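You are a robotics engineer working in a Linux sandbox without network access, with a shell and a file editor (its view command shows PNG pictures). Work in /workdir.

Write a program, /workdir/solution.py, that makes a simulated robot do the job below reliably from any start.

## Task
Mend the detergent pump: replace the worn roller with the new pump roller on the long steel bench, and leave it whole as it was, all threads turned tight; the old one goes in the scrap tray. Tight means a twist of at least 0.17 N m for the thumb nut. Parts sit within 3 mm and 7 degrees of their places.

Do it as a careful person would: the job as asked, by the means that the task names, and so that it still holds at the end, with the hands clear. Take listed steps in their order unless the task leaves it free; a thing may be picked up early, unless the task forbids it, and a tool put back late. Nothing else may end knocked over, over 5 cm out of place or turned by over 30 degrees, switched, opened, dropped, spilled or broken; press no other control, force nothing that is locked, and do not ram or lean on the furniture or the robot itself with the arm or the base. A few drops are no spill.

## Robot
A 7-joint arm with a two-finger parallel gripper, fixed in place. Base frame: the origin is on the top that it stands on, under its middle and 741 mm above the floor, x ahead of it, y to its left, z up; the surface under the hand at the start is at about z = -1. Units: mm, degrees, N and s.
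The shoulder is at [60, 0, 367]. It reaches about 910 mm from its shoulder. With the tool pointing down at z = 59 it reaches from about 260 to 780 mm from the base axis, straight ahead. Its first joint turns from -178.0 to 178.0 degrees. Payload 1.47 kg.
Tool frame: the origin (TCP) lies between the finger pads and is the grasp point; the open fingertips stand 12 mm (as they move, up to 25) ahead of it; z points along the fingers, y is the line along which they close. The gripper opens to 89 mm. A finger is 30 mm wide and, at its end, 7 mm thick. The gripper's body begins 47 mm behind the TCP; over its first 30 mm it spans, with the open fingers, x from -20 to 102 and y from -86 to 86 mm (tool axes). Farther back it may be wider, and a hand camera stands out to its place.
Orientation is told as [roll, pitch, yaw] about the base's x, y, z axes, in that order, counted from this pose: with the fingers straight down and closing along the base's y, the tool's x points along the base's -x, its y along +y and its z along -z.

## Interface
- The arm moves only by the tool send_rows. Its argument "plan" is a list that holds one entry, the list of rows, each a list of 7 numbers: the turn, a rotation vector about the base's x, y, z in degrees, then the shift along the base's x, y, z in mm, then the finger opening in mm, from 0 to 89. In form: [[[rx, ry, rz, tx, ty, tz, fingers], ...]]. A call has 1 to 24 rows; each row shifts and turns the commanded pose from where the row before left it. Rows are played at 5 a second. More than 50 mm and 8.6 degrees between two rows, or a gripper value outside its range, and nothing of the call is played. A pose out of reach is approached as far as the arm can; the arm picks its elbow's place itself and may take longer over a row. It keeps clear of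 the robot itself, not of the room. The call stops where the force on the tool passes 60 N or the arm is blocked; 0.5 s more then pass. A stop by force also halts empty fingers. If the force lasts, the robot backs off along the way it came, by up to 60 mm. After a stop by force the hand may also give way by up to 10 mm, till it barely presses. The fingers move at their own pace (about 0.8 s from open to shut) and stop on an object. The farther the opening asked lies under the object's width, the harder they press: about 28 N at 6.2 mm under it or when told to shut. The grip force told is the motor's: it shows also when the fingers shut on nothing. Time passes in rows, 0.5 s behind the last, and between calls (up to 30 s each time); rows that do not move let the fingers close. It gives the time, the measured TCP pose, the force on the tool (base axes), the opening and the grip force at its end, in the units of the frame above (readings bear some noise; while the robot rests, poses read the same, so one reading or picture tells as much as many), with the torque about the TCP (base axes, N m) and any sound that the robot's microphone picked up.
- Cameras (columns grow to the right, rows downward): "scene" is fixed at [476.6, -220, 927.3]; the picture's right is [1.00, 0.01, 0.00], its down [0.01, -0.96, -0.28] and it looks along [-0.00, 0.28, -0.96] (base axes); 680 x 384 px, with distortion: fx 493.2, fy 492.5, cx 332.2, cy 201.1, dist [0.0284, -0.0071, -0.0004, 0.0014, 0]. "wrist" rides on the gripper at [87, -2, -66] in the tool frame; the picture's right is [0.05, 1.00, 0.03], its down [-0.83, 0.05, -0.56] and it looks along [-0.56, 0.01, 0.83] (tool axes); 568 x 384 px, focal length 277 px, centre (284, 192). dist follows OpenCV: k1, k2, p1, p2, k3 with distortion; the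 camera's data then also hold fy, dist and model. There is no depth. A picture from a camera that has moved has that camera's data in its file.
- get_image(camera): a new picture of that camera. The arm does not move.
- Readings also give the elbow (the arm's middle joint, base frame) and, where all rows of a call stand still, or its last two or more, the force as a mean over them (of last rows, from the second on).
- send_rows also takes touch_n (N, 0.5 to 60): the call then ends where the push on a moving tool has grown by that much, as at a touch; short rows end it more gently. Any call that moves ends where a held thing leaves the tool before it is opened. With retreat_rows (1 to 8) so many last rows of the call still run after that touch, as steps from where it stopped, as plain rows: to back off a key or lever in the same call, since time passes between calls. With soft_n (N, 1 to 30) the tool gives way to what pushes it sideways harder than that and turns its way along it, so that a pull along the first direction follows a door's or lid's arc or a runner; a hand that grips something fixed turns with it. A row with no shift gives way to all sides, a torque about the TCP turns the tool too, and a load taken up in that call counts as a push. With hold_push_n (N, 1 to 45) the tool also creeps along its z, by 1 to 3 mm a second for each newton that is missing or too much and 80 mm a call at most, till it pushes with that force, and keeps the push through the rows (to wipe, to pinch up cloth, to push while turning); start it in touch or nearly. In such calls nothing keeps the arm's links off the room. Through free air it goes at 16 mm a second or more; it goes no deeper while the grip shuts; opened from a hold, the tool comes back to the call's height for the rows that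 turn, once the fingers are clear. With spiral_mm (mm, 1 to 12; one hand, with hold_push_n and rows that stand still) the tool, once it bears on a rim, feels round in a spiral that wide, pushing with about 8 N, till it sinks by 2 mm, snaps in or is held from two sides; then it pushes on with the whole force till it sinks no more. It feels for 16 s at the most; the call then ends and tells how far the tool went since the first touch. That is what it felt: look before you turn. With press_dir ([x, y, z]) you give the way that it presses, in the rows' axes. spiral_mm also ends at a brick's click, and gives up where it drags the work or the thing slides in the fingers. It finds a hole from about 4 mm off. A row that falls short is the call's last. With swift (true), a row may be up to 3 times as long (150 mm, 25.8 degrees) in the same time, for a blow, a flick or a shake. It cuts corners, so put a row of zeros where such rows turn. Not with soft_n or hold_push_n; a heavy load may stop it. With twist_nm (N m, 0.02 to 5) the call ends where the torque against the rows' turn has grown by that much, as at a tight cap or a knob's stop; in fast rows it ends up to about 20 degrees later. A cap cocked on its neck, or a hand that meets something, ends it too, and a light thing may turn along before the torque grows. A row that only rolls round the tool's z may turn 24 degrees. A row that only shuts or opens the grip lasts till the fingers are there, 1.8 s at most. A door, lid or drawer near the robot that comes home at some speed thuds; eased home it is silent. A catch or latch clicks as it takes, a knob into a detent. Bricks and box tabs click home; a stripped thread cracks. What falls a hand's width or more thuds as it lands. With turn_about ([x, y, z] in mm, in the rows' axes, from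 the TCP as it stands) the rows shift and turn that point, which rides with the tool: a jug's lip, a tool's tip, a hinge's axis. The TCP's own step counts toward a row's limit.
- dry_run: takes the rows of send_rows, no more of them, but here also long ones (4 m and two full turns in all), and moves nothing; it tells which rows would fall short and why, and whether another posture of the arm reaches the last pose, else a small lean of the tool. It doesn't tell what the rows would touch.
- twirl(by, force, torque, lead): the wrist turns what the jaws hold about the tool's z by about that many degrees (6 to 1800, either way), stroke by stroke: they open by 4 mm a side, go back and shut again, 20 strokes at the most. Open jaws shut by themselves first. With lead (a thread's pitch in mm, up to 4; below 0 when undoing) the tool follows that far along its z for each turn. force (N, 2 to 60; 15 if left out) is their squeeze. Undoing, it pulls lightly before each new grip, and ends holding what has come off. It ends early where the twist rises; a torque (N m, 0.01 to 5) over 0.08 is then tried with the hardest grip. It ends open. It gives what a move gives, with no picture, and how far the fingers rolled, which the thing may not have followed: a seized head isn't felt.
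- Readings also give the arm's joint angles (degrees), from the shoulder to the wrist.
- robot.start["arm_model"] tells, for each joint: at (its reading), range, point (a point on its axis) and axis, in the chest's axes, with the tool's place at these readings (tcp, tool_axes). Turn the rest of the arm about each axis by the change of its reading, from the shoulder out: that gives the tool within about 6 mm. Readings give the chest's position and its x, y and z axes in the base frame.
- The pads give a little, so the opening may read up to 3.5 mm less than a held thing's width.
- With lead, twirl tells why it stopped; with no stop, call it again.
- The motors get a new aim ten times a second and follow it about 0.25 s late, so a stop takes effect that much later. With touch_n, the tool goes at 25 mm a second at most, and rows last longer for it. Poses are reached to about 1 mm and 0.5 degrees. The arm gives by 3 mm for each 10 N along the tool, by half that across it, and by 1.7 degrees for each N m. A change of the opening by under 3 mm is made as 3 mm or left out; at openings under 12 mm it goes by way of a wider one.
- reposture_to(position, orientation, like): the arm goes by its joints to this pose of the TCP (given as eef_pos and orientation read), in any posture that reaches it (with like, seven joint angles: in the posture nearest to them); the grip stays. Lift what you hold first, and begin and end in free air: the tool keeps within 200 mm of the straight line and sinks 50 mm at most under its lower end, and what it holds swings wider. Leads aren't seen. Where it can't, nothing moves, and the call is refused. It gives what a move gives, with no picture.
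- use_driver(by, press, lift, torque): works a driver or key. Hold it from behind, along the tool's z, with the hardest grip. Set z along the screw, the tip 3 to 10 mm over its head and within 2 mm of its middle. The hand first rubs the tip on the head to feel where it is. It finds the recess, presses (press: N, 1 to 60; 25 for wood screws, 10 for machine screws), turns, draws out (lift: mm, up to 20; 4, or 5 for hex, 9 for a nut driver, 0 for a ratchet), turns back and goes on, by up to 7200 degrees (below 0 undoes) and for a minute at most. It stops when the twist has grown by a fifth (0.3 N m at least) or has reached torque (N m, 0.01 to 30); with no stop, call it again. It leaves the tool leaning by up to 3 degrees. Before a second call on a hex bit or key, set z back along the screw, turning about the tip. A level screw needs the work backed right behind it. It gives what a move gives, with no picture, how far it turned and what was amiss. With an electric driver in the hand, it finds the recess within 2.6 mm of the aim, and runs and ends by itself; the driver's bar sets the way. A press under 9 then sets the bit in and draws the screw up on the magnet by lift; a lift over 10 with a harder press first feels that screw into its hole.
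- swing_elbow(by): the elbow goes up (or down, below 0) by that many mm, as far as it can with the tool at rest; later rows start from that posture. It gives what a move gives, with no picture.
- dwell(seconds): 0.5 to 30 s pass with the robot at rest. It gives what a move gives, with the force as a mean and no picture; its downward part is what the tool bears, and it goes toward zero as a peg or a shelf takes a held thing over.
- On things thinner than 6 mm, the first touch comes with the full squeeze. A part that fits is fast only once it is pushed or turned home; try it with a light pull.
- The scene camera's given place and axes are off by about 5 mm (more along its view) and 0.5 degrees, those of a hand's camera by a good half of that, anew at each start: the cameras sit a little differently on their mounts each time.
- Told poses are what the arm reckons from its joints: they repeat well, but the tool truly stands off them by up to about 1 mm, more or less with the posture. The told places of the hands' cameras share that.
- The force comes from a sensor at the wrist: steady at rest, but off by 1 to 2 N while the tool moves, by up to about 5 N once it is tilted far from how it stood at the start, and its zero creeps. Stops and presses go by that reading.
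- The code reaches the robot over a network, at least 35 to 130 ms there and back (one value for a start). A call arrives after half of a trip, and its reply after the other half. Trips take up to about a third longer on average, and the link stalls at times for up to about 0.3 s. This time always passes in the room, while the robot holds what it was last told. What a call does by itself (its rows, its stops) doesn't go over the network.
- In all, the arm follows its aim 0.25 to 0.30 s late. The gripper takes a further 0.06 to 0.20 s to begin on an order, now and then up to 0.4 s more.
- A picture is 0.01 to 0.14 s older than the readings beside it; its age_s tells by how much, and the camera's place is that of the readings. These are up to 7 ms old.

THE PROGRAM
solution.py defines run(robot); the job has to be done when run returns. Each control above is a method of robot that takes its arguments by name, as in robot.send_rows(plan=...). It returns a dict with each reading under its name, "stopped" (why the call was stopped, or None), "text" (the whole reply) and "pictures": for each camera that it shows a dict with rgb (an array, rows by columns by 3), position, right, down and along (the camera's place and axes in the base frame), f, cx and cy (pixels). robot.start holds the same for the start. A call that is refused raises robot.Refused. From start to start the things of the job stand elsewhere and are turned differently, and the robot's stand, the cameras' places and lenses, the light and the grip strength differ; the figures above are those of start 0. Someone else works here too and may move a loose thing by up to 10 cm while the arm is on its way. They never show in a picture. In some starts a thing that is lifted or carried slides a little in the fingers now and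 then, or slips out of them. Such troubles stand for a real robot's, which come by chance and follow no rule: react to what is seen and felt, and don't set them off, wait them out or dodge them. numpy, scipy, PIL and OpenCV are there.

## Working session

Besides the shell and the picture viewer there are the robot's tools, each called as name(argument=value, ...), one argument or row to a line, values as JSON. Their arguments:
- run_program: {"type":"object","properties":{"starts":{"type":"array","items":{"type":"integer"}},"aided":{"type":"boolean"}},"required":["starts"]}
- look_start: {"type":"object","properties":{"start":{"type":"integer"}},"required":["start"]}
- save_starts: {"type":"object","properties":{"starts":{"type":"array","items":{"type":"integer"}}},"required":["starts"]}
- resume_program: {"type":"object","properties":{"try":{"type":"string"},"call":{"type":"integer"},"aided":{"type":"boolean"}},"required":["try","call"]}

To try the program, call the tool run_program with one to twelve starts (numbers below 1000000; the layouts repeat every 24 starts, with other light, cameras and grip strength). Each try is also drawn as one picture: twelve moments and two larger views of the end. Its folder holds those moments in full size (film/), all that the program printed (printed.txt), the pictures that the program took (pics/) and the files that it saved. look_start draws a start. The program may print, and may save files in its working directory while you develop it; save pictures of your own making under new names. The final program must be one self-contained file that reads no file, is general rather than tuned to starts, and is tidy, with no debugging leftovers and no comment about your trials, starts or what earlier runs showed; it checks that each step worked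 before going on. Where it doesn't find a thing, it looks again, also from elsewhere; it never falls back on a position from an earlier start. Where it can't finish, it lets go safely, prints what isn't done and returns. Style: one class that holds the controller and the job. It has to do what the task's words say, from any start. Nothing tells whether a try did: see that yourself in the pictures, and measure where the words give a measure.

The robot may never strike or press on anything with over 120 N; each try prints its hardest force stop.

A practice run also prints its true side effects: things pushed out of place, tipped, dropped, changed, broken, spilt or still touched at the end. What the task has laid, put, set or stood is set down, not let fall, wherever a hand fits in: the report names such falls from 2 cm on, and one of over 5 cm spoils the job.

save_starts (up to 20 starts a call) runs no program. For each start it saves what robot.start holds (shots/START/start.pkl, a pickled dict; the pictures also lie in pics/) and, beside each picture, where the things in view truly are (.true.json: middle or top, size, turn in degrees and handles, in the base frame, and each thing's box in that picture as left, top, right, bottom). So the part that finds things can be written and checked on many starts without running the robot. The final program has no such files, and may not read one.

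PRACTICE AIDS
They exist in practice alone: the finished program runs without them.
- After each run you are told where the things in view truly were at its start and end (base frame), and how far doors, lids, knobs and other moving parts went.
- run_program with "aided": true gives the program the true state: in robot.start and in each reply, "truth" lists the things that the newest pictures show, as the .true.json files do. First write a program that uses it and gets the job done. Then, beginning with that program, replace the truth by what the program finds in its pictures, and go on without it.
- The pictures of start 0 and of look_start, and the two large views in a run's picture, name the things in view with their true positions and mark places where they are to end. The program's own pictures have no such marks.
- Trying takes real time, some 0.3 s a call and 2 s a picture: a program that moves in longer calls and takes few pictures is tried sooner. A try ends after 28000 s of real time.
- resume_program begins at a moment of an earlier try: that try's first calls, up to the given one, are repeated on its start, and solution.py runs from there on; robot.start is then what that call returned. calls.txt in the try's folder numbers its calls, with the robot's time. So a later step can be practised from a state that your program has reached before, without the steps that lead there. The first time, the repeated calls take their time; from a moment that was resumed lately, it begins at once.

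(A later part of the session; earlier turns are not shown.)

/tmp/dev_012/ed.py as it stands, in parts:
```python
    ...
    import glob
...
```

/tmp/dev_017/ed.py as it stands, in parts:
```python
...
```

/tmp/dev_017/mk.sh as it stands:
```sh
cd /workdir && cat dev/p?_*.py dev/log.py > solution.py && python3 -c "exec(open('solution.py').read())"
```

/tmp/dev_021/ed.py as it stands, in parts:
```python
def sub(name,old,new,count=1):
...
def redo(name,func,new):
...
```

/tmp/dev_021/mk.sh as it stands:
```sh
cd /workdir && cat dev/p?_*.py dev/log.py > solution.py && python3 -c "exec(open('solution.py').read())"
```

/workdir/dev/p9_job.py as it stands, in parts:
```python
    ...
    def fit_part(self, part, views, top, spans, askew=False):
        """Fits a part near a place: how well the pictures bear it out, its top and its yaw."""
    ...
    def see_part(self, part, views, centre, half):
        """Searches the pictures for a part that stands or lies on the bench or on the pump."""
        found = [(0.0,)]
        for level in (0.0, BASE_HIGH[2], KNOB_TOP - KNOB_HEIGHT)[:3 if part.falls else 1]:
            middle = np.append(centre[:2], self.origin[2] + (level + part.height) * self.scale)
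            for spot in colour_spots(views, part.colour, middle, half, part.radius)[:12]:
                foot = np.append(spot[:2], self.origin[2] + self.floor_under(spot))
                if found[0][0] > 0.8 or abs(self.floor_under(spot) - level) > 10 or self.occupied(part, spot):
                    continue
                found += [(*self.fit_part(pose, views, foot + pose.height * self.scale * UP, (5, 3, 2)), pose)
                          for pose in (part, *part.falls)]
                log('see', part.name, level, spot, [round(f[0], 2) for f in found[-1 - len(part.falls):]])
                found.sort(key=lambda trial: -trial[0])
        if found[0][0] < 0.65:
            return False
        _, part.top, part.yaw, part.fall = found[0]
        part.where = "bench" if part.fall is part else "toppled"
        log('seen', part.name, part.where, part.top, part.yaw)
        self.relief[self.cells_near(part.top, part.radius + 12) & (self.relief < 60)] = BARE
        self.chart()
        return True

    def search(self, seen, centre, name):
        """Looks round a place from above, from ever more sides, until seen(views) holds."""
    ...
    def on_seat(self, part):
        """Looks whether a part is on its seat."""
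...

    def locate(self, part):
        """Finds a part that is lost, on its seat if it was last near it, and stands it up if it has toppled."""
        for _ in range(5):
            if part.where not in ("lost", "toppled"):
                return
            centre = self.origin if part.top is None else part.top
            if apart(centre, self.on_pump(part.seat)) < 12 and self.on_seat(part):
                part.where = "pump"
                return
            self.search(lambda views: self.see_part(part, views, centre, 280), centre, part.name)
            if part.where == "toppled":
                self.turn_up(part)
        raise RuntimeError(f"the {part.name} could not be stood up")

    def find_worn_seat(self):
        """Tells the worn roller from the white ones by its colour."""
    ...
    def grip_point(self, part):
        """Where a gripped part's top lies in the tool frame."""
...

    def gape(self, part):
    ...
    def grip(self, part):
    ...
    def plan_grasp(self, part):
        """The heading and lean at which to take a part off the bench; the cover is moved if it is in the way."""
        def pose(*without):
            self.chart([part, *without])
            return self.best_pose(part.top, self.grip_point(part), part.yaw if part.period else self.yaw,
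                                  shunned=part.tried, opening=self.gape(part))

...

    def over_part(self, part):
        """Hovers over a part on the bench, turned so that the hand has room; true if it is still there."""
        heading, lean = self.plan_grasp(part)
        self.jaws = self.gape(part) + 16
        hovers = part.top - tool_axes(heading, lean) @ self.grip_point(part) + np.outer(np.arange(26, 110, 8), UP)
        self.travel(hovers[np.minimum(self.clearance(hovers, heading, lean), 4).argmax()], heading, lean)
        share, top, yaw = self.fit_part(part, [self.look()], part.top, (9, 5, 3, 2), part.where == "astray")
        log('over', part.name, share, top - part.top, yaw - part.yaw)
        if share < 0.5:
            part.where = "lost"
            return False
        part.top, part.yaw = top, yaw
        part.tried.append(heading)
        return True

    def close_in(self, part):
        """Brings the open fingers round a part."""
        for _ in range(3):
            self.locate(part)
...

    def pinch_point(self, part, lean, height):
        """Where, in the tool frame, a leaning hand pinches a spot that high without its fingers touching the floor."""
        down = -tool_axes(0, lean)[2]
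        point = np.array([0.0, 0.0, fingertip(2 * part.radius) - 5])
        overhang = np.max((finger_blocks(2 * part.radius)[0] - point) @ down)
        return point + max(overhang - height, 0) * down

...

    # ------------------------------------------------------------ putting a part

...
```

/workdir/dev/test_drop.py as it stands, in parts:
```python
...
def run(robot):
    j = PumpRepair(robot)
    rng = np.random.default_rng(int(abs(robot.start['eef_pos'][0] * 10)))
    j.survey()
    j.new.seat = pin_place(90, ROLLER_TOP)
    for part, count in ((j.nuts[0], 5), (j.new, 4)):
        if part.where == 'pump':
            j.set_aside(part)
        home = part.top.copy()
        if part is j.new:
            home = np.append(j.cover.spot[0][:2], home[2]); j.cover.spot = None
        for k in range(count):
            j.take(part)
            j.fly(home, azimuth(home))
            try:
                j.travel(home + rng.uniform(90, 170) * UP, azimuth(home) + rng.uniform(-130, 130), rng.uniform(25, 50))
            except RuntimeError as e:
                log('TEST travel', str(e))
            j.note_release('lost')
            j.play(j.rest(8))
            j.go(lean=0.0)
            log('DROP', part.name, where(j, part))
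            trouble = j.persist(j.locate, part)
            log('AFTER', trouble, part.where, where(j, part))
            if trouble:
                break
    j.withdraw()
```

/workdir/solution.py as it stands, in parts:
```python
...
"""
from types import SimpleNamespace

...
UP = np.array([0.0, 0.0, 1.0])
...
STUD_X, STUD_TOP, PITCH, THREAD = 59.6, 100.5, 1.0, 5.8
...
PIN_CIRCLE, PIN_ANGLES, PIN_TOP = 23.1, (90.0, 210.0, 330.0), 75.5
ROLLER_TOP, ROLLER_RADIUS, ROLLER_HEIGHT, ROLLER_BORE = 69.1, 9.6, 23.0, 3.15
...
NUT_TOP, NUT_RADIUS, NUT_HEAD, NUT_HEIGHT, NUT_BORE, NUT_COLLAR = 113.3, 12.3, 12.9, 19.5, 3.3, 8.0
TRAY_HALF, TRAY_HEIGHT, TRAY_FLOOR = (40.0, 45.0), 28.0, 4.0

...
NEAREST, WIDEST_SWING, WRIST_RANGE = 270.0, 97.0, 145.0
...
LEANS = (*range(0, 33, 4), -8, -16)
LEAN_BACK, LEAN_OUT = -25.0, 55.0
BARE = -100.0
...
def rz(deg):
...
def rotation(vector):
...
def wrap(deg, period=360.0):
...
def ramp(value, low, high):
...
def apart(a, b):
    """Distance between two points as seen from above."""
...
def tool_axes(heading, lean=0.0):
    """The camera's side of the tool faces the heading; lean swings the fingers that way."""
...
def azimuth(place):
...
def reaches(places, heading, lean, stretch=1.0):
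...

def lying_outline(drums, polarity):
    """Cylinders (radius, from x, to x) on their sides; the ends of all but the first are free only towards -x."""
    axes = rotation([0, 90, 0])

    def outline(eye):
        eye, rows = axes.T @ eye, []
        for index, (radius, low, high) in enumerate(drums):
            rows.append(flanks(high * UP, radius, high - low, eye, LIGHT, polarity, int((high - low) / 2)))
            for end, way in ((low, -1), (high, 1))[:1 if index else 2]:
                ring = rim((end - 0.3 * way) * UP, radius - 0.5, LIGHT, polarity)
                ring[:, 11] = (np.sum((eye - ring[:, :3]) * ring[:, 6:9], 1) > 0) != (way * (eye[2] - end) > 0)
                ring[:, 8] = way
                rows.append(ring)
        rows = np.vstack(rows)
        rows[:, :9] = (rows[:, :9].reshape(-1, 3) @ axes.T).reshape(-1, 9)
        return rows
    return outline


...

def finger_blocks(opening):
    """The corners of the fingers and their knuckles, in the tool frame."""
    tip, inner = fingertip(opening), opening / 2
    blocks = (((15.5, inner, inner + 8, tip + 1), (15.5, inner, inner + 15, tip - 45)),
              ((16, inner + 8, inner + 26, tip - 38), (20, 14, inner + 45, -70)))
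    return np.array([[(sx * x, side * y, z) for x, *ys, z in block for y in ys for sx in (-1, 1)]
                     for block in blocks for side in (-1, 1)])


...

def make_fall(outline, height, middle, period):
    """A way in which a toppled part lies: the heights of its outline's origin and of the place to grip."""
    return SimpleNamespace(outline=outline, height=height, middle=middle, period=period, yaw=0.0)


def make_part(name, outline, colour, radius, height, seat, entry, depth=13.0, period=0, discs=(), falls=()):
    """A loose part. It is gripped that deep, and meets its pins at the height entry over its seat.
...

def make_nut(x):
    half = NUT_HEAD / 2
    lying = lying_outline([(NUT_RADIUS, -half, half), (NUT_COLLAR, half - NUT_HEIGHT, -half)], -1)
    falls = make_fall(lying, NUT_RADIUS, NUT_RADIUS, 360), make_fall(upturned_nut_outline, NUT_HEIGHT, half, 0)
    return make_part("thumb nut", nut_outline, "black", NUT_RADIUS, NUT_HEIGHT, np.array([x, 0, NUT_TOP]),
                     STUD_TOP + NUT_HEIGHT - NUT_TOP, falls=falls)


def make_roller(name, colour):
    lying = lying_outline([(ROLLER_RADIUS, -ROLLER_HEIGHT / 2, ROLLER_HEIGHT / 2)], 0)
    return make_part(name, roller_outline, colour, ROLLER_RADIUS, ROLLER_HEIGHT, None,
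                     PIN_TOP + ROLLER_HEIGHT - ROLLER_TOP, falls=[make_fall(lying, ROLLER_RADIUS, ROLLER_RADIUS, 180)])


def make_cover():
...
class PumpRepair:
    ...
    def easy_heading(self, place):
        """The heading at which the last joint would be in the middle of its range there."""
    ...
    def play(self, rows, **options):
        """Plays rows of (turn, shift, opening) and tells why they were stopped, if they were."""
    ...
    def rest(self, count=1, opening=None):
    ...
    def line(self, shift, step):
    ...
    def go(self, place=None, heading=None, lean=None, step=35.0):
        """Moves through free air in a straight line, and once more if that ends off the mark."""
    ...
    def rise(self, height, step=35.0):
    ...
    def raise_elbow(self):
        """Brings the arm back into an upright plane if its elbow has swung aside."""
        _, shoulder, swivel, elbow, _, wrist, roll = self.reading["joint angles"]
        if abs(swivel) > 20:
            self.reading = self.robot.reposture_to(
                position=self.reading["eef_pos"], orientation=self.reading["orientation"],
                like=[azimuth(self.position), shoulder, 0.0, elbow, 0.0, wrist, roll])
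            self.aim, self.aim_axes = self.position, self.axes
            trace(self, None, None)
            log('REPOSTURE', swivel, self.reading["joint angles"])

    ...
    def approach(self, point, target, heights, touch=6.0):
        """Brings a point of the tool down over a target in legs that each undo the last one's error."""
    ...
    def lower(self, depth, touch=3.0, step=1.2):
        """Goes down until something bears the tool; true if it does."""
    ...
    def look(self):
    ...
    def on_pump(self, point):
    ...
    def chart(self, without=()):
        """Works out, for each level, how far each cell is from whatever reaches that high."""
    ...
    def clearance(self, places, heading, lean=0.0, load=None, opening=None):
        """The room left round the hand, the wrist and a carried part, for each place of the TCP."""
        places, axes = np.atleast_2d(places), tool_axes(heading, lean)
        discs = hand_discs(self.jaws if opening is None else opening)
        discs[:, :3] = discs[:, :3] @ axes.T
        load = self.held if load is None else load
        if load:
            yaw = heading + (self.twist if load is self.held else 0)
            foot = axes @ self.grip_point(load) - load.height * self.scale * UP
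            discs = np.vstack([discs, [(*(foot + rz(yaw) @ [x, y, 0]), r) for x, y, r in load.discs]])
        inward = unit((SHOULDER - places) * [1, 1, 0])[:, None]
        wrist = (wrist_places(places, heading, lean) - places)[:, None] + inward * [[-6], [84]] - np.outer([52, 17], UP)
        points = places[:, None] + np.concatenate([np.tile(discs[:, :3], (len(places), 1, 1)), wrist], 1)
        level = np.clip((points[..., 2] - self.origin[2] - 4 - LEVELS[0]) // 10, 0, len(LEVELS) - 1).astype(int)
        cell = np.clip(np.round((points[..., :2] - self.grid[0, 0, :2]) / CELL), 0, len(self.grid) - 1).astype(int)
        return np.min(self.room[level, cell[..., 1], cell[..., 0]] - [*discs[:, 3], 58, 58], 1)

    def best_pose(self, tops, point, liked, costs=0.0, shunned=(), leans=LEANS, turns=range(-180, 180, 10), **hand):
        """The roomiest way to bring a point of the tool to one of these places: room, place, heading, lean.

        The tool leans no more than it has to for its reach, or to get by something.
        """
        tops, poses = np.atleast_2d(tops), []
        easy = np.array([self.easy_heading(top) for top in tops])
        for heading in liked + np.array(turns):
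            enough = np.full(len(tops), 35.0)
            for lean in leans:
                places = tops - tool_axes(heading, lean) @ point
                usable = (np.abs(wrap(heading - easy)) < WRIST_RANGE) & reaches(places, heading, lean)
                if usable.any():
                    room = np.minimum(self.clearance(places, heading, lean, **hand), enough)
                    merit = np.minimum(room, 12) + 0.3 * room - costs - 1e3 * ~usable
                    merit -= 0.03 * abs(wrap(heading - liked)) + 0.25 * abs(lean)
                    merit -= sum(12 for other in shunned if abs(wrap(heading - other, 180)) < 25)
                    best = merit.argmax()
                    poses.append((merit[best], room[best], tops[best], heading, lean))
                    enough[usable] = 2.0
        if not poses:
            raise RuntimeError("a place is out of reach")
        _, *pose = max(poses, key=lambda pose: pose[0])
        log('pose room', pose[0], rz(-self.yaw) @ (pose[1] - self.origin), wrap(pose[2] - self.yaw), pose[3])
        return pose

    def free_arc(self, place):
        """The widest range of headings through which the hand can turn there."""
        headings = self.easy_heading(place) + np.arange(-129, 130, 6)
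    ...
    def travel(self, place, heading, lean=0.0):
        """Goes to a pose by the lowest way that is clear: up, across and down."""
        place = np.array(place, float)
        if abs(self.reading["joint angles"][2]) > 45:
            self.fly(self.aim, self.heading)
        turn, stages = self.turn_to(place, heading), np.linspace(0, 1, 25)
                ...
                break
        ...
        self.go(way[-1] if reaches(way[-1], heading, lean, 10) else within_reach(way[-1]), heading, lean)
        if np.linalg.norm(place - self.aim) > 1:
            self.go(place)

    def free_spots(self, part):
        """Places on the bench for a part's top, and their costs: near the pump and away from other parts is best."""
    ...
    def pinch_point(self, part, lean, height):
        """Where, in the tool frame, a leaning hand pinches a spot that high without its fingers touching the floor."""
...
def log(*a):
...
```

```bash
cd /workdir && cp -r dev /tmp/dev_024 && cat > /tmp/e1.py <<'EOF'
exec(open('/workdir/dev/ed.py').read())
sub('p0','LEAN_BACK, LEAN_OUT = -25.0, 55.0','LEAN_BACK, LEAN_OUT = -25.0, 45.0\nPAD_MIDDLE, PAD_CORNER = np.array([0.0, 0.0, 17.0]), np.array([7.0, 0.0, 18.0])')
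sub('p0','from types import','from contextlib import suppress\nfrom types import')
sub('p6','abs(swivel) > 20','abs(swivel) > 40')
sub('p8','''if abs(self.reading["joint angles"][2]) > 45:''','''if abs(self.reading["joint angles"][2]) > 50 and abs(self.lean) < 5:''')
sub('p8','''        if np.linalg.norm(place - self.aim) > 1:
            self.go(place)
''','''        if np.linalg.norm(place - self.aim) < 1:
            return
        if self.clearance(place, heading, lean)[0] > 3:
            self.go(place)
        elif self.play(self.line(place - self.aim, 5.0), touch_n=8.0):
            raise RuntimeError("something is in the way")
''')
sub('p8','''        """Goes to a pose by the lowest way that is clear: up, across and down."""''','''        """Goes to a pose by the lowest way that is clear: up, across and down, by feel where it is tight."""''')
redo('p8','best_pose','''
    def best_pose(self, tops, point, liked, costs=0.0, shunned=(), leans=LEANS, turns=range(-180, 180, 10),
                  least=-np.inf, **hand):
        """The roomiest way to bring a point of the tool to one of these places: room, place, heading, lean.

        The tool leans no more than it has to for its reach, or to get by something.
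        """
        tops, poses = np.atleast_2d(tops), []
        easy = np.array([self.easy_heading(top) for top in tops])
        for heading in liked + np.array(turns):
            enough = np.full(len(tops), 35.0)
            for lean in leans:
                places = tops - tool_axes(heading, lean) @ point
                room = np.minimum(self.clearance(places, heading, lean, **hand), enough)
                usable = (np.abs(wrap(heading - easy)) < WRIST_RANGE) & reaches(places, heading, lean) & (room > least)
                if usable.any():
                    merit = np.minimum(room, 12) + 0.3 * room - costs - 1e3 * ~usable
                    merit -= 0.03 * abs(wrap(heading - liked)) + 0.25 * abs(lean)
                    merit -= sum(12 for other in shunned if abs(wrap(heading - other, 180)) < 25)
                    best = merit.argmax()
                    poses.append((merit[best], room[best], tops[best], heading, lean))
                    enough[usable] = 2.0
        if not poses:
            raise RuntimeError("the hand cannot get to a place")
        _, *pose = max(poses, key=lambda pose: pose[0])
        log('pose room', pose[0], rz(-self.yaw) @ (pose[1] - self.origin), wrap(pose[2] - self.yaw), pose[3])
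        return pose
''')
sub('p8','''        discs[:, :3] = discs[:, :3] @ axes.T
''','''        discs[:, :3] = discs[:, :3] @ axes.T - np.outer(discs[:, 3] * ramp(abs(lean - 8), 24, 45), UP)
''')
sub('p3','''def lying_outline(drums, polarity):
    """Cylinders (radius, from x, to x) on their sides; the ends of all but the first are free only towards -x."""
    axes = rotation([0, 90, 0])
''','''def lying_outline(drums, polarity, tip):
    """A stack of cylinders (radius, from, to), the uppermost first, tipped over towards x by that angle."""
    axes = rotation([0, tip, 0])
''')
redo('p3','make_fall','''
def make_fall(outline, height, tip, period):
    """A way in which a part lies when it is tipped over by that angle, its outline's origin that high."""
    return SimpleNamespace(outline=outline, height=height, tip=tip, period=period, yaw=0.0)
''')
redo('p3','make_nut','''
def make_nut(x):
    half = NUT_HEAD / 2
    drums = (NUT_RADIUS, -half, half), (NUT_COLLAR, half - NUT_HEIGHT, -half)
    falls = [make_fall(lying_outline(drums, -1, tip), height, tip, 360) for tip, height in NUT_RESTS]
    falls.append(make_fall(upturned_nut_outline, NUT_HEIGHT, 180, 0))
    return make_part("thumb nut", nut_outline, "black", NUT_RADIUS, NUT_HEIGHT, np.array([x, 0, NUT_TOP]),
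                     STUD_TOP + NUT_HEIGHT - NUT_TOP, falls=falls)
''')
sub('p0','TRAY_HALF, TRAY_HEIGHT','NUT_RESTS = (90.0, NUT_RADIUS), (58.0, 13.8)\nTRAY_HALF, TRAY_HEIGHT')
redo('p3','make_roller','''
def make_roller(name, colour):
    lying = lying_outline([(ROLLER_RADIUS, -ROLLER_HEIGHT / 2, ROLLER_HEIGHT / 2)], 0, 90)
    return make_part(name, roller_outline, colour, ROLLER_RADIUS, ROLLER_HEIGHT, None,
                     PIN_TOP + ROLLER_HEIGHT - ROLLER_TOP, falls=[make_fall(lying, ROLLER_RADIUS, 90, 180)])
''')
redo('p9','locate','''
    def locate(self, part):
        """Finds a part that is lost, on its seat if it was last near it, and stands it up if it has toppled."""
        for _ in range(6):
            if part.where == "toppled":
                self.turn_up(part)
            if part.where != "lost":
                return
            centre, part.top = self.origin if part.top is None else part.top, None
            if apart(centre, self.on_pump(part.seat)) < 12 and self.on_seat(part):
                part.where = "pump"
            else:
                self.search(lambda views: self.see_part(part, views, centre, 280), centre, part.name)
        raise RuntimeError(f"the {part.name} could not be stood up")
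''')
s=open('/workdir/dev/p9_job.py').read()
a=s.index('    def pinch_point'); b=s.index('    # ------------------------------------------------------------ putting a part')
s=s[:a]+'''    def pinch(self, part):
        """Picks a toppled part up across its axis; true if the hand could do so leaning back over its top."""
        fall, part.where, part.spot, self.jaws = part.fall, "lost", None, self.gape(part)
        middle = part.top + (10 - fall.height * self.scale) * UP
        self.chart()
        point, (*_, heading, lean) = PAD_MIDDLE, self.best_pose(
            middle, PAD_MIDDLE, part.yaw, turns=range(0, 360, 180 if fall.period else 30), least=-8)
        with suppress(RuntimeError):
            point, (*_, heading, lean) = PAD_CORNER, self.best_pose(
                middle, PAD_CORNER, part.yaw, leans=[LEAN_BACK], turns=range(0, 360, fall.period or 30), least=3)
        log('turn up', fall.tip, heading - azimuth(middle), lean)
        self.travel(middle + 42 * UP - tool_axes(heading, lean) @ point, heading, lean)
        self.approach(point, middle, (24, 8))
        self.lower(14)
        self.play(self.line(1.5 * UP, 2.0))
        self.grip(part)
        self.rise(self.aim[2] + 45)
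        return lean == LEAN_BACK

    def turn_up(self, part):
        """Turns a toppled part towards upright by leaning the hand out, or first moves it where that can be done."""
        spots, costs = self.free_spots(part)
        outward = azimuth(self.origin)
        if self.pinch(part):
            point, lean, turns = PAD_CORNER, min(LEAN_OUT, LEAN_BACK + part.fall.tip), range(-60, 61, 15)
        else:
            flip = wrap(part.yaw - self.heading)
            point, lean, turns = PAD_MIDDLE, self.lean, [0.6 * flip]
            later = outward + 1.6 * flip, LEAN_BACK
            places = spots - 10 * UP - tool_axes(*later) @ PAD_CORNER
            costs += 100 * ~reaches(places, *later, -10) - 3 * np.minimum(self.clearance(places, *later), 15)
        _, top, heading, _ = self.best_pose(spots, point, outward, 0.3 * costs, leans=[lean], turns=turns, least=5,
                                            opening=self.gape(part))
        self.travel(top + 42 * UP - tool_axes(heading, lean) @ point, heading, lean)
        if not (self.lower(34, step=4.6) or self.lower(28)):
            raise RuntimeError(f"the {part.name} found nothing to stand on")
        part.top = top
        self.play(self.line(1.5 * UP, 2.0) + self.rest(1, self.gape(part)) + self.rest(2, self.gape(part)))
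        self.go(self.aim + 45 * UP, step=12.0)
        self.travel(self.aim, heading)

'''+s[b:]
s=s.replace('''self.line(1.5 * UP, 2.0) + self.rest(1, self.gape(part)) + self.rest(2, self.gape(part))''','''self.line(1.5 * UP, 2.0) + self.rest(3, self.gape(part))''')
open('/workdir/dev/p9_job.py','w').write(s)
redo('p9','over_part','''
    def over_part(self, part):
        """Hovers over a part on the bench, turned so that the hand has room; true if it stands there."""
        heading, lean = self.plan_grasp(part)
        part.tried.append(heading)
        self.jaws = self.gape(part) + 16
        hovers = part.top - tool_axes(heading, lean) @ self.grip_point(part) + np.outer(np.arange(26, 110, 8), UP)
        self.travel(hovers[np.minimum(self.clearance(hovers, heading, lean), 4).argmax()], heading, lean)
        view, poses = self.look(), [part] + [fall for fall in part.falls if fall.tip == 180]
        fits = [(*self.fit_part(pose, [view], part.top, (9, 5, 3, 2)), pose) for pose in poses]
        share, top, yaw, part.fall = max(fits, key=lambda found: found[0])
        log('over', part.name, [round(float(f[0]), 2) for f in fits], top - part.top, yaw - part.yaw)
        if share < 0.5:
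            part.where = "lost"
        else:
            part.where, part.top, part.yaw = "bench" if part.fall is part else "toppled", top, yaw
        return part.where == "bench"
''')
sub('p9','''        part.where = "bench" if part.fall is part else "toppled"
        log('seen\'''','''        part.where = "bench" if part.fall is part else "toppled"
        log('seen\'''')
sub('p9',"[round(f[0], 2) for f in found","[round(float(f[0]), 2) for f in found")
EOF
python3 /tmp/e1.py && sed -i 's/j.travel(home + rng.uniform(90, 170) \* UP, azimuth(home) + rng.uniform(-130, 130), rng.uniform(25, 50))/j.travel(*j.best_pose(home + np.outer(rng.uniform(90, 200, 3), UP), 0 * UP, rng.uniform(-180, 180), leans=[rng.uniform(25, 45)], least=8)[1:])/' dev/test_drop.py && sh dev/mk.sh && cat dev/test_drop.py >> solution.py && echo ok
```

```text
ok
```

```bash
cd /workdir && cat > /tmp/e2.py <<'EOF'
exec(open('/workdir/dev/ed.py').read())
sub('p0','\nPAD_MIDDLE, PAD_CORNER = np.array([0.0, 0.0, 17.0]), np.array([7.0, 0.0, 18.0])','')
sub('p3','''def finger_blocks(''','''def pinch_point(lean):
    """The spot of the pads that comes lowest at that lean, in the tool frame."""
    return np.array([-0.28 * lean, 0.0, 18.0])


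def finger_blocks(''')
redo('p9','pinch','''
    def plan_pinch(self, part, middle):
        """The heading and lean for a toppled part: leaning back over its top if there is room for that."""
        period = part.fall.period or 30
        with suppress(RuntimeError):
            return self.best_pose(middle, pinch_point(LEAN_BACK), part.yaw, leans=[LEAN_BACK],
                                  turns=range(0, 360, period), least=3)[2:]
        return self.best_pose(middle, pinch_point(0), part.yaw, turns=range(0, 360, min(period, 180)), least=-8)[2:]

    def pinch(self, part):
        """Picks a toppled part up across its axis, with the fingertips just off the floor."""
        part.where, part.spot, self.jaws = "lost", None, self.gape(part)
        self.chart()
        middle = part.top + (10 - part.fall.height * self.scale) * UP
        heading, lean = self.plan_pinch(part, middle)
        log('turn up', part.fall.tip, wrap(heading - azimuth(middle)), lean)
        self.travel(middle + 42 * UP - tool_axes(heading, lean) @ pinch_point(lean), heading, lean)
        self.approach(pinch_point(lean), middle, (24, 8))
        self.lower(14)
        self.play(self.line(1.5 * UP, 2.0))
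        self.grip(part)
        self.rise(self.aim[2] + 45)
''')
redo('p9','turn_up','''
    def turn_up(self, part):
        """Turns a toppled part towards upright by leaning the hand out, or first moves it where that can be done."""
        self.pinch(part)
        (spots, costs), outward, point = self.free_spots(part), azimuth(self.origin), pinch_point(self.lean)
        if self.lean < LEAN_BACK + 3:
            lean, turns = min(LEAN_OUT, LEAN_BACK + part.fall.tip), range(-60, 61, 15)
        else:
            flip = wrap(part.yaw - self.heading, part.fall.period or 30)
            lean, turns, later = self.lean, [0.6 * flip], (outward + 1.6 * flip, LEAN_BACK)
            places = spots - 10 * UP - tool_axes(*later) @ pinch_point(LEAN_BACK)
            costs += 100 * ~reaches(places, *later, -10) - 5 * np.minimum(self.clearance(places, *later), 25)
        _, top, heading, _ = self.best_pose(spots, point, outward, 0.3 * costs, leans=[lean], turns=turns, least=5,
                                            opening=self.gape(part))
        self.travel(top + 42 * UP - tool_axes(heading, lean) @ point, heading, lean)
        if not (self.lower(34, step=4.6) or self.lower(28)):
            raise RuntimeError(f"the {part.name} found nothing to stand on")
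        part.top = top
        self.play(self.line(1.5 * UP, 2.0) + self.rest(3, self.gape(part)))
        self.go(self.aim + 45 * UP, step=12.0)
        self.travel(self.aim, heading)
''')
EOF
python3 /tmp/e2.py && sh dev/mk.sh && cat dev/test_drop.py >> solution.py && echo ok
```

```text
ok
```

run_program(
  starts=[36,4,9,21],
  aided=true,
)

```text
start 36: the program ran to its end; ended at 1851 s after 811 calls; force stops 0; side effects: ice lever0 tipped; dose nut1 on the floor; ice pin was pushed out of place; ice lever0 was pushed out of place; picture: runs/025_start36/film.png
truly, at the start (base frame, mm): pump roller middle [491.0, 298.0, 50.0], turned 14.0 degrees; pump roller middle [479.0, 190.0, 3.0], turned -138.0 degrees; pump roller middle [503.0, 338.0, 50.0], turned 14.0 degrees; roller retainer middle [507.0, 321.0, 70.0], turned 14.0 degrees; pump cover middle [508.0, 315.0, 69.0], turned 14.0 degrees; thumb nut middle [449.0, 300.0, 97.0], turned 14.0 degrees; thumb nut middle [568.0, 330.0, 98.0], turned -134.0 degrees; worn roller middle [531.0, 308.0, 50.0], turned 14.0 degrees; scrap tray top [656.0, 350.0, -5.0], turned 15.0 degrees; detergent pump middle [511.0, 304.0, 43.0], turned 14.0 degrees; tumbler middle [635.0, 60.0, 37.0], turned -120.0 degrees; pivot pin middle [256.0, 373.0, -3.0], turned -82.0 degrees
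truly, at the end (base frame, mm): pump roller middle [491.0, 298.0, 50.0], turned 14.0 degrees; pump roller middle [772.0, 129.0, 3.0], turned -134.0 degrees; pump roller middle [502.0, 338.0, 50.0], turned 14.0 degrees; roller retainer middle [507.0, 321.0, 70.0], turned 14.0 degrees; pump cover middle [508.0, 315.0, 69.0], turned 14.0 degrees; thumb nut middle [449.0, 300.0, 97.0], turned 14.0 degrees; worn roller middle [531.0, 309.0, 50.0], turned 14.0 degrees; scrap tray top [656.0, 350.0, -5.0], turned 15.0 degrees; leaflet middle [478.0, 525.0, 124.0], turned 8.0 degrees; detergent pump middle [511.0, 305.0, 43.0], turned 14.0 degrees; draw lever middle [226.0, 241.0, 8.0], turned 33.0 degrees; draw lever middle [176.0, 399.0, 23.0], turned 33.0 degrees; draw lever middle [194.0, 474.0, 23.0], turned 33.0 degrees; pivot pin middle [393.0, 72.0, -3.0], turned 53.0 degrees; scrap tray middle [656.0, 350.0, 5.0], turned 15.0 degrees
truly, parts that move: pizza box left back ear turns from 90 (shut) to 0 (open) degrees: 0 at the start, 0 to 0 on the way, 0 at the end; pizza box left lid wing turns from 90 (shut) to 0 (open) degrees: 0 at the start, 0 to 0 on the way, 0 at the end; pizza box left side turns from 90 (shut) to 0 (open) degrees: 0 at the start, 0 to 0 on the way, -0 at the end; pizza box left front ear turns from 90 (shut) to 0 (open) degrees: 0 at the start, 0 to 0 on the way, 0 at the end; pizza box front wall turns from 90 (shut) to 0 (open) degrees: -0 at the start, -0 to -0 on the way, 0 at the end; pizza box back wall turns from 90 (shut) to 0 (open) degrees: -0 at the start, -0 to -0 on the way, -0 at the end; pizza box wall top turns from 90 (shut) to 0 (open) degrees: 0 at the start, 0 to 0 on the way, 0 at the end; pizza box inner wall turns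 from 90 (shut) to 0 (open) degrees: 0 at the start, 0 to 0 on the way, 0 at the end

start 4: the program ran to its end; ended at 1591 s after 803 calls; force stops 0; side effects: none; picture: runs/025_start4/film.png
truly, at the start (base frame, mm): pump roller middle [107.0, 446.0, 49.0], turned 73.0 degrees; pump roller middle [54.0, 285.0, 4.0], turned 69.0 degrees; pump roller middle [80.0, 474.0, 49.0], turned 73.0 degrees; roller retainer middle [96.0, 470.0, 68.0], turned 73.0 degrees; pump cover middle [102.0, 468.0, 67.0], turned 73.0 degrees; thumb nut middle [85.0, 413.0, 92.0], turned 73.0 degrees; thumb nut middle [118.0, 523.0, 94.0], turned -76.0 degrees; worn roller middle [118.0, 483.0, 49.0], turned 73.0 degrees; scrap tray top [147.0, 603.0, -3.0], turned -127.0 degrees; detergent pump middle [111.0, 465.0, 41.0], turned 73.0 degrees; leaflet middle [-98.0, 595.0, 125.0], turned 56.0 degrees; carbon cartridge middle [257.0, 388.0, 106.0], turned -75.0 degrees; pivot pin middle [-131.0, 328.0, 0.0], turned -34.0 degrees; scrap tray middle [147.0, 603.0, 7.0], turned -127.0 degrees; draw lever middle [-114.0, 234.0, 25.0], turned 47.0 degrees; draw lever middle [-188.0, 280.0, 25.0], turned 64.0 degrees
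truly, at the end (base frame, mm): pump roller middle [107.0, 446.0, 49.0], turned 73.0 degrees; pump roller middle [275.0, 537.0, 4.0], turned 61.0 degrees; roller retainer middle [96.0, 470.0, 68.0], turned 73.0 degrees; pump cover middle [102.0, 468.0, 67.0], turned 73.0 degrees; thumb nut middle [85.0, 413.0, 92.0], turned 73.0 degrees; carbon cartridge middle [257.0, 388.0, 106.0], turned -75.0 degrees; detergent pump middle [111.0, 465.0, 41.0], turned 73.0 degrees; scrap tray middle [147.0, 603.0, 7.0], turned -127.0 degrees; pizza box left side middle [330.0, 624.0, -6.0], turned to 0.0 degrees (shut 90.0, open 0.0); pizza box left front ear middle [421.0, 563.0, -6.0], turned to 0.0 degrees (shut 90.0, open 0.0); pizza box left back ear middle [241.0, 684.0, -6.0], turned to 0.0 degrees (shut 90.0, open 0.0); pizza box middle [387.0, 709.0, -6.0], turned 56.0 degrees; pizza box left lid wing middle [157.0, 750.0, -6.0], turned to 0.0 degrees (shut 90.0, open 0.0); pizza box front wall middle [477.0, 649.0, -6.0], turned to -0.0 degrees (shut 90.0, open 0.0); pizza box back wall middle [297.0, 770.0, -6.0], turned to -0.0 degrees (shut 90.0, open 0.0); pizza box wall top middle [496.0, 637.0, -6.0], turned to 0.0 degrees (shut 90.0, open 0.0)
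truly, parts that move: pizza box left back ear turns from 90 (shut) to 0 (open) degrees: 0 at the start, 0 to 0 on the way, 0 at the end; pizza box left side turns from 90 (shut) to 0 (open) degrees: 0 at the start, 0 to 0 on the way, 0 at the end; pizza box left front ear turns from 90 (shut) to 0 (open) degrees: 0 at the start, 0 to 0 on the way, 0 at the end; pizza box left lid wing turns from 90 (shut) to 0 (open) degrees: 0 at the start, 0 to 0 on the way, 0 at the end; pizza box wall top turns from 90 (shut) to 0 (open) degrees: 0 at the start, 0 to 0 on the way, 0 at the end; pizza box front wall turns from 90 (shut) to 0 (open) degrees: -0 at the start, -0 to -0 on the way, -0 at the end; pizza box inner wall turns from 90 (shut) to 0 (open) degrees: 0 at the start, 0 to 0 on the way, 0 at the end; pizza box back wall turns from 90 (shut) to 0 (open) degrees: -0 at the start, -0 to -0 on the way, -0 at the end

start 9: the program crashed; ended at 406 s after 224 calls; force stops 0; side effects: dose cover is still touched; picture: runs/025_start9/film.png
truly, at the start (base frame, mm): pump roller middle [112.0, 618.0, 58.0], turned 56.0 degrees; pump roller middle [61.0, 716.0, 11.0], turned 156.0 degrees; pump roller middle [93.0, 655.0, 58.0], turned 56.0 degrees; roller retainer middle [108.0, 645.0, 79.0], turned 56.0 degrees; pump cover middle [113.0, 642.0, 78.0], turned 56.0 degrees; thumb nut middle [79.0, 590.0, 105.0], turned 56.0 degrees; thumb nut middle [147.0, 693.0, 107.0], turned 169.0 degrees; worn roller middle [135.0, 652.0, 58.0], turned 57.0 degrees; scrap tray top [234.0, 766.0, 3.0], turned 69.0 degrees
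truly, at the end (base frame, mm): pump roller middle [61.0, 716.0, 11.0], turned 156.0 degrees; roller retainer middle [108.0, 645.0, 79.0], turned 56.0 degrees; pump cover middle [113.0, 642.0, 78.0], turned 56.0 degrees; worn roller middle [135.0, 652.0, 58.0], turned 56.0 degrees; scrap tray top [234.0, 766.0, 3.0], turned 69.0 degrees; detergent pump middle [123.0, 636.0, 51.0], turned 56.0 degrees; leaflet middle [-69.0, 763.0, 131.0], turned 59.0 degrees; scrap tray middle [234.0, 766.0, 13.0], turned 69.0 degrees; pizza box left lid wing middle [178.0, 931.0, 0.0], turned to 0.0 degrees (shut 90.0, open 0.0); pizza box left back ear middle [265.0, 868.0, 0.0], turned to 0.0 degrees (shut 90.0, open 0.0); pivot pin middle [-90.0, 495.0, 5.0], turned -31.0 degrees; pizza box left side middle [357.0, 812.0, 0.0], turned to 0.0 degrees (shut 90.0, open 0.0); draw lever middle [-139.0, 468.0, 31.0], turned 68.0 degrees; pizza box lid middle [229.0, 1010.0, 0.0], turned to 0.0 degrees (shut 90.0, open 0.0); draw lever middle [-213.0, 500.0, 31.0], turned 54.0 degrees; pizza box back wall middle [317.0, 957.0, 0.0], turned to -0.0 degrees (shut 90.0, open 0.0)
truly, parts that move: pizza box left back ear turns from 90 (shut) to 0 (open) degrees: 0 at the start, 0 to 0 on the way, 0 at the end; pizza box left lid wing turns from 90 (shut) to 0 (open) degrees: 0 at the start, 0 to 0 on the way, 0 at the end; pizza box left side turns from 90 (shut) to 0 (open) degrees: 0 at the start, 0 to 0 on the way, 0 at the end; pizza box lid turns from 90 (shut) to 0 (open) degrees: 0 at the start, 0 to 0 on the way, 0 at the end; pizza box back wall turns from 90 (shut) to 0 (open) degrees: -0 at the start, -0 to -0 on the way, -0 at the end
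Traceback (most recent call last):
  File "solution.py", line 1661, in run
    j.take(part)
    ~~~~~~^^^^^^
  File "solution.py", line 1261, in take
    self.close_in(part)
    ~~~~~~~~~~~~~^^^^^^
  File "solution.py", line 1227, in close_in
    self.approach(self.grip_point(part), part.top, (17, 5, 0))
    ~~~~~~~~~~~~~^^^^^^^^^^^^^^^^^^^^^^^^^^^^^^^^^^^^^^^^^^^^^
  File "solution.py", line 736, in approach
    raise RuntimeError("something is in the way")
RuntimeError: something is in the way

start 21: the program crashed; ended at 892 s after 429 calls; force stops 0; side effects: none; picture: runs/025_start21/film.png
truly, at the start (base frame, mm): pump roller middle [136.0, 292.0, 10.0], turned -85.0 degrees; pump roller middle [185.0, 480.0, 55.0], turned 46.0 degrees; pump roller middle [146.0, 490.0, 55.0], turned 46.0 degrees; roller retainer middle [159.0, 478.0, 75.0], turned 46.0 degrees; pump cover middle [163.0, 474.0, 74.0], turned 46.0 degrees; thumb nut middle [122.0, 431.0, 100.0], turned 46.0 degrees; thumb nut middle [204.0, 517.0, 100.0], turned 46.0 degrees; worn roller middle [157.0, 452.0, 55.0], turned 46.0 degrees; scrap tray top [296.0, 551.0, 2.0], turned -104.0 degrees; carbon cartridge middle [290.0, 273.0, 111.0], turned -143.0 degrees; detergent pump middle [170.0, 467.0, 48.0], turned 46.0 degrees; tumbler middle [408.0, 387.0, 44.0], turned -148.0 degrees; scrap tray middle [296.0, 551.0, 12.0], turned -104.0 degrees; pizza box left side middle [407.0, 604.0, 0.0], turned to 0.0 degrees (shut 90.0, open 0.0); leaflet middle [6.0, 602.0, 131.0], turned 50.0 degrees; pizza box left front ear middle [490.0, 533.0, 0.0], turned to 0.0 degrees (shut 90.0, open 0.0)
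truly, at the end (base frame, mm): 
truly, parts that move: pizza box left side turns from 90 (shut) to 0 (open) degrees: 0 at the start, 0 to 0 on the way, -0 at the end; pizza box left front ear turns from 90 (shut) to 0 (open) degrees: 0 at the start, 0 to 0 on the way, 0 at the end; pizza box left back ear turns from 90 (shut) to 0 (open) degrees: 0 at the start, 0 to 0 on the way, 0 at the end; pizza box left lid wing turns from 90 (shut) to 0 (open) degrees: 0 at the start, 0 to 0 on the way, 0 at the end; pizza box front wall turns from 90 (shut) to 0 (open) degrees: -0 at the start, -0 to -0 on the way, 0 at the end; pizza box wall top turns from 90 (shut) to 0 (open) degrees: 0 at the start, 0 to 0 on the way, 0 at the end; pizza box inner wall turns from 90 (shut) to 0 (open) degrees: 0 at the start, 0 to 0 on the way, 0 at the end
Traceback (most recent call last):
  File "solution.py", line 1662, in run
    j.fly(home, azimuth(home))
    ~~~~~^^^^^^^^^^^^^^^^^^^^^
  File "solution.py", line 720, in fly
    self.go(above if reaches(above, self.heading, self.lean) else within_reach(above))
    ~~~~~~~^^^^^^^^^^^^^^^^^^^^^^^^^^^^^^^^^^^^^^^^^^^^^^^^^^^^^^^^^^^^^^^^^^^^^^^^^^^
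  File "solution.py", line 691, in go
    raise RuntimeError(f"a move was {stopped}")
RuntimeError: a move was stopped in row 6: the held thing left the tool; the commanded pose is now the measured one
```

```bash
cd /workdir && for s in 36 4 9 21; do echo == $s; grep -hE "DROP|AFTER|MISHAP|turn up|REPOS|TEST" runs/025_start$s/log.txt | sed 's/((0, 2[23], 5[48]), 0, [01]),* *//; s/((-[56][0-9], 0, [0-9]*), 0, [01]),* *//' | cut -c1-170; done; tail -12 runs/025_start9/log.txt | cut -c1-160
```

```text
== 36
REPOSTURE -46.3 [25.1, -19.6, -3.9, 135.5, -1.4, 63.9, -158.1] @2
DROP thumb nut [((-103, -171, 9), 0, 98), ] @127
AFTER None bench [((-103, -171, 9), 0, 98), ] @136
DROP thumb nut [] @157
turn up 58.0 -70.25 0 @164
turn up 180 -42.34 -25.0 @186
REPOSTURE -69.9 [61.5, -7.9, -46.4, 121.6, -6.5, 63.8, -47.0] @203
turn up 90.0 50.08 0 @209
turn up 90.0 -8.78 -25.0 @231
REPOSTURE -66.1 [21.2, -5.1, -8.1, 121.5, -0.8, 63.6, -51.7] @249
AFTER None bench [((-67, -204, 9), 0, 72), ] @257
DROP thumb nut [] @278
AFTER None bench [] @287
turn up 180 -107.24 -25.0 @291
REPOSTURE 104.5 [11.3, -4.7, 1.6, 120.8, 0.1, 64.1, -52.1] @309
turn up 58.0 33.83 0 @315
turn up 58.0 -4.07 -25.0 @337
DROP thumb nut [((103, -537, -727), 90, 149)] @392
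turn up 90.0 -118.91 0 @405
MISHAP locate the fingers did not close on the thumb nut [269.2, 300.7, 16.5] 36.4 @413
turn up 58.0 -27.04 0 @427
REPOSTURE 43.1 [7.5, -20.4, 10.5, 135.8, 4.3, 64.2, -4.0] @447
MISHAP locate the thumb nut was not found [333.1, 193.6, 335.2] 35.9 @465
turn up 90.0 116.45 0 @475
turn up 58.0 -89.17 0 @506
MISHAP locate the fingers did not close on the thumb nut [292.6, 210.5, 17.3] 36.4 @514
turn up 90.0 1.01 0 @537
REPOSTURE 51.3 [6.6, -14.2, 11.8, 130.3, 3.2, 63.3, -126.6] @553
REPOSTURE 52.6 [25.4, 6.8, 7.3, 107.4, -1.0, 65.7, -36.4] @572
MISHAP locate the thumb nut was not found [332.8, 193.2, 334.2] 35.9 @575
AFTER the thumb nut was not found lost [] @577
DROP new roller [((23, -98, 9), 90, -170)] @599
REPOSTURE 45.7 [11.2, 10.2, 6.4, 103.1, -1.3, 67.0, 1.1] @604
turn up 90 -94.53 0 @610
turn up 90 17.76 -25.0 @632
REPOSTURE 43.1 [17.5, 9.8, 3.8, 103.5, -0.5, 66.5, -43.6] @649
AFTER None bench [((9, -128, 11), 0, -48)] @657
DROP new roller [((-105, -305, 11), 180, -58), ] @678
AFTER None bench [((-105, -305, 11), 180, -58)] @687
DROP new roller [((209, -245, 11), 79, -148)] @708
MISHAP locate the new roller was not found [481.5, 239.3, 335.1] 30.4 @730
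MISHAP locate the new roller was not found [392.2, 346.9, 335.3] 30.4 @755
REPOSTURE 62.3 [-3.4, 0.9, 50.1, 109.2, -0.9, 70.2, -118.1] @760
REPOSTURE 45.3 [27.1, 15.2, 9.1, 96.4, -2.4, 68.7, -68.5] @767
MISHAP locate the new roller was not found [391.9, 345.8, 334.2] 30.4 @782
MISHAP locate the new roller was not found [391.6, 345.8, 334.9] 30.4 @807
AFTER the new roller was not found lost [((209, -245, 11), 79, -148)] @809
REPOSTURE 45.2 [19.7, 1.6, 27.0, 113.9, -1.2, 64.5, -118.0] @810
== 4
DROP thumb nut [] @129
turn up 58.0 62.28 0 @136
AFTER None bench [((-187, -138, 7), 180, -165), ] @160
turn up 180 -34.07 -25.0 @164
REPOSTURE -84.4 [62.6, 7.1, -7.6, 107.1, 1.0, 65.8, -90.5] @183
turn up 58.0 72.78 8 @189
turn up 58.0 8.37 8 @214
turn up 58.0 16.93 0 @239
turn up 58.0 17.58 -25.0 @261
REPOSTURE 44.7 [85.4, -24.1, 7.2, 139.0, 3.0, 64.6, 21.0] @279
DROP thumb nut [((-123, 43, 7), 180, 70), ] @307
AFTER None bench [((-123, 43, 7), 180, 70), ] @316
turn up 180 -5.48 0 @320
turn up 180 25.82 -25.0 @346
REPOSTURE -84.3 [62.2, 7.0, -7.1, 107.4, 1.0, 65.5, -90.3] @365
turn up 90.0 88.34 12 @371
turn up 90.0 20.28 0 @394
turn up 90.0 21.37 0 @416
turn up 90.0 23.73 -25.0 @438
REPOSTURE -82.2 [62.2, 6.7, -7.1, 107.6, 0.7, 65.4, -90.1] @456
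DROP thumb nut [((-355, -21, 10), 58, -42), ] @484
REPOSTURE 128.7 [95.1, -20.4, 0.6, 136.1, 0.6, 64.2, -11.2] @486
MISHAP locate the thumb nut was not found [21.8, 309.4, 335.2] 34.8 @507
MISHAP locate the hand cannot get to a place [102.1, 469.0, 335.1] 34.8 @520
MISHAP locate the thumb nut was not found [26.3, 268.5, 334.7] 34.8 @545
MISHAP locate the hand cannot get to a place [186.1, 383.0, 334.7] 34.8 @561
AFTER the hand cannot get to a place lost [] @563
DROP new roller [((96, -222, 9), 0, -159)] @584
AFTER None bench [((96, -222, 9), 0, -159)] @593
DROP new roller [((18, -133, 7), 90, -84)] @614
turn up 90 12.58 -16 @633
turn up 90 14.64 -25.0 @660
AFTER None bench [((94, -141, 9), 180, -54)] @687
DROP new roller [((99, -93, 7), 90, -30)] @708
turn up 90 -113.55 0 @718
turn up 90 9.17 -25.0 @743
REPOSTURE 55.3 [57.7, 16.9, 11.2, 94.2, -3.6, 69.2, -75.0] @764
AFTER None bench [((97, -147, 9), 0, 53)] @772
DROP new roller [((114, -146, 9), 180, -12)] @793
AFTER None bench [((114, -146, 9), 180, -12)] @802
== 9
REPOSTURE 44.6 [91.4, 19.7, 5.5, 90.2, -1.9, 70.0, -139.5] @126
DROP thumb nut [((-163, -1, 9), 0, -125), ((-62, 0, 105), 0, -1)] @134
AFTER None bench [((-163, -1, 9), 0, -125), ((-62, 0, 105), 0, -1)] @143
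DROP thumb nut [((-89, -11, 11), 90, -83), ((-62, 0, 105), 0, -1)] @165
MISHAP locate the hand cannot get to a place [-6.1, 567.9, 334.9] 36.9 @172
MISHAP locate the hand cannot get to a place [73.3, 557.9, 335.2] 36.9 @185
REPOSTURE -40.9 [88.0, 15.9, 0.9, 89.6, -0.6, 74.5, 70.4] @190
MISHAP locate the hand cannot get to a place [72.6, 558.1, 334.4] 36.9 @199
MISHAP locate the hand cannot get to a place [163.0, 478.9, 334.5] 36.9 @215
AFTER the hand cannot get to a place lost [((-89, -11, 11), 90, -83), ((-62, 0, 105), 0, -1)] @217
== 21
DROP thumb nut [] @138
MISHAP locate the thumb nut was not found [24.1, 295.9, 334.7] 35.6 @160
MISHAP locate the hand cannot get to a place [163.3, 474.3, 334.8] 35.6 @170
REPOSTURE 42.9 [86.4, -27.1, 9.2, 141.2, 4.9, 65.6, 57.0] @184
MISHAP locate the thumb nut was not found [26.5, 273.0, 335.6] 35.6 @196
MISHAP locate the hand cannot get to a place [162.9, 474.6, 335.7] 35.6 @206
AFTER the hand cannot get to a place lost [] @208
DROP new roller [] @240
REPOSTURE 106.1 [52.1, -4.6, 7.7, 120.4, 0.4, 64.4, 86.7] @242
turn up 90 48.89 -8 @248
turn up 90 17.29 -25.0 @270
REPOSTURE 120.3 [83.6, -20.1, -0.3, 135.8, 0.0, 64.2, 35.4] @290
AFTER None bench [] @298
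DROP new roller [((0, 22, 56), 0, 0), ((105, -79, 11), 180, 7)] @319
REPOSTURE -57.9 [60.6, -4.8, -0.7, 121.1, 0.1, 63.5, -21.8] @321
AFTER None bench [] @329
DROP new roller [((0, 22, 56), 0, 0), ((239, -197, 9), 90, 36)] @350
turn up 90 -60.11 0 @363
turn up 90 16.84 -25.0 @388
REPOSTURE 119.8 [83.5, -19.8, -0.2, 135.4, 0.1, 64.6, 35.5] @408
AFTER None bench [] @416
see thumb nut 0.0 [-8.54, 318.93, 19.39] [0.27, 0.35, 0.41, 0.23] @215
see thumb nut 0.0 [-190.99, 497.28, 19.39] [0.23, 0.47, 0.55, 0.26] @215
see thumb nut 0.0 [-182.79, 663.33, 19.39] [0.0, 0.0, 0.0, 0.01] @215
see thumb nut 0.0 [-117.19, 470.63, 19.39] [0.32, 0.39, 0.38, 0.3] @215
see thumb nut 0.0 [-20.84, 702.28, 19.39] [0.15, 0.16, 0.18, 0.23] @215
see thumb nut 0.0 [-90.54, 753.53, 19.39] [0.28, 0.34, 0.44, 0.44] @215
see thumb nut 43.0 [67.31, 593.63, 64.01] [0.18, 0.26, 0.21, 0.24] @215
seen thumb nut toppled [73.49, 559.19, 13.47] -101.63 @215
MISHAP locate the hand cannot get to a place [163.0, 478.9, 334.5] 36.9 @215
AFTER the hand cannot get to a place lost [((-89, -11, 11), 90, -83), ((-62, 0, 105), 0, -1)] @217
pose room -3.88 [32.84, 85.47, 23.87] 90.0 16 @217
over new roller [0.82] [0.45, -0.85, -0.0] 0.0 @221
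```

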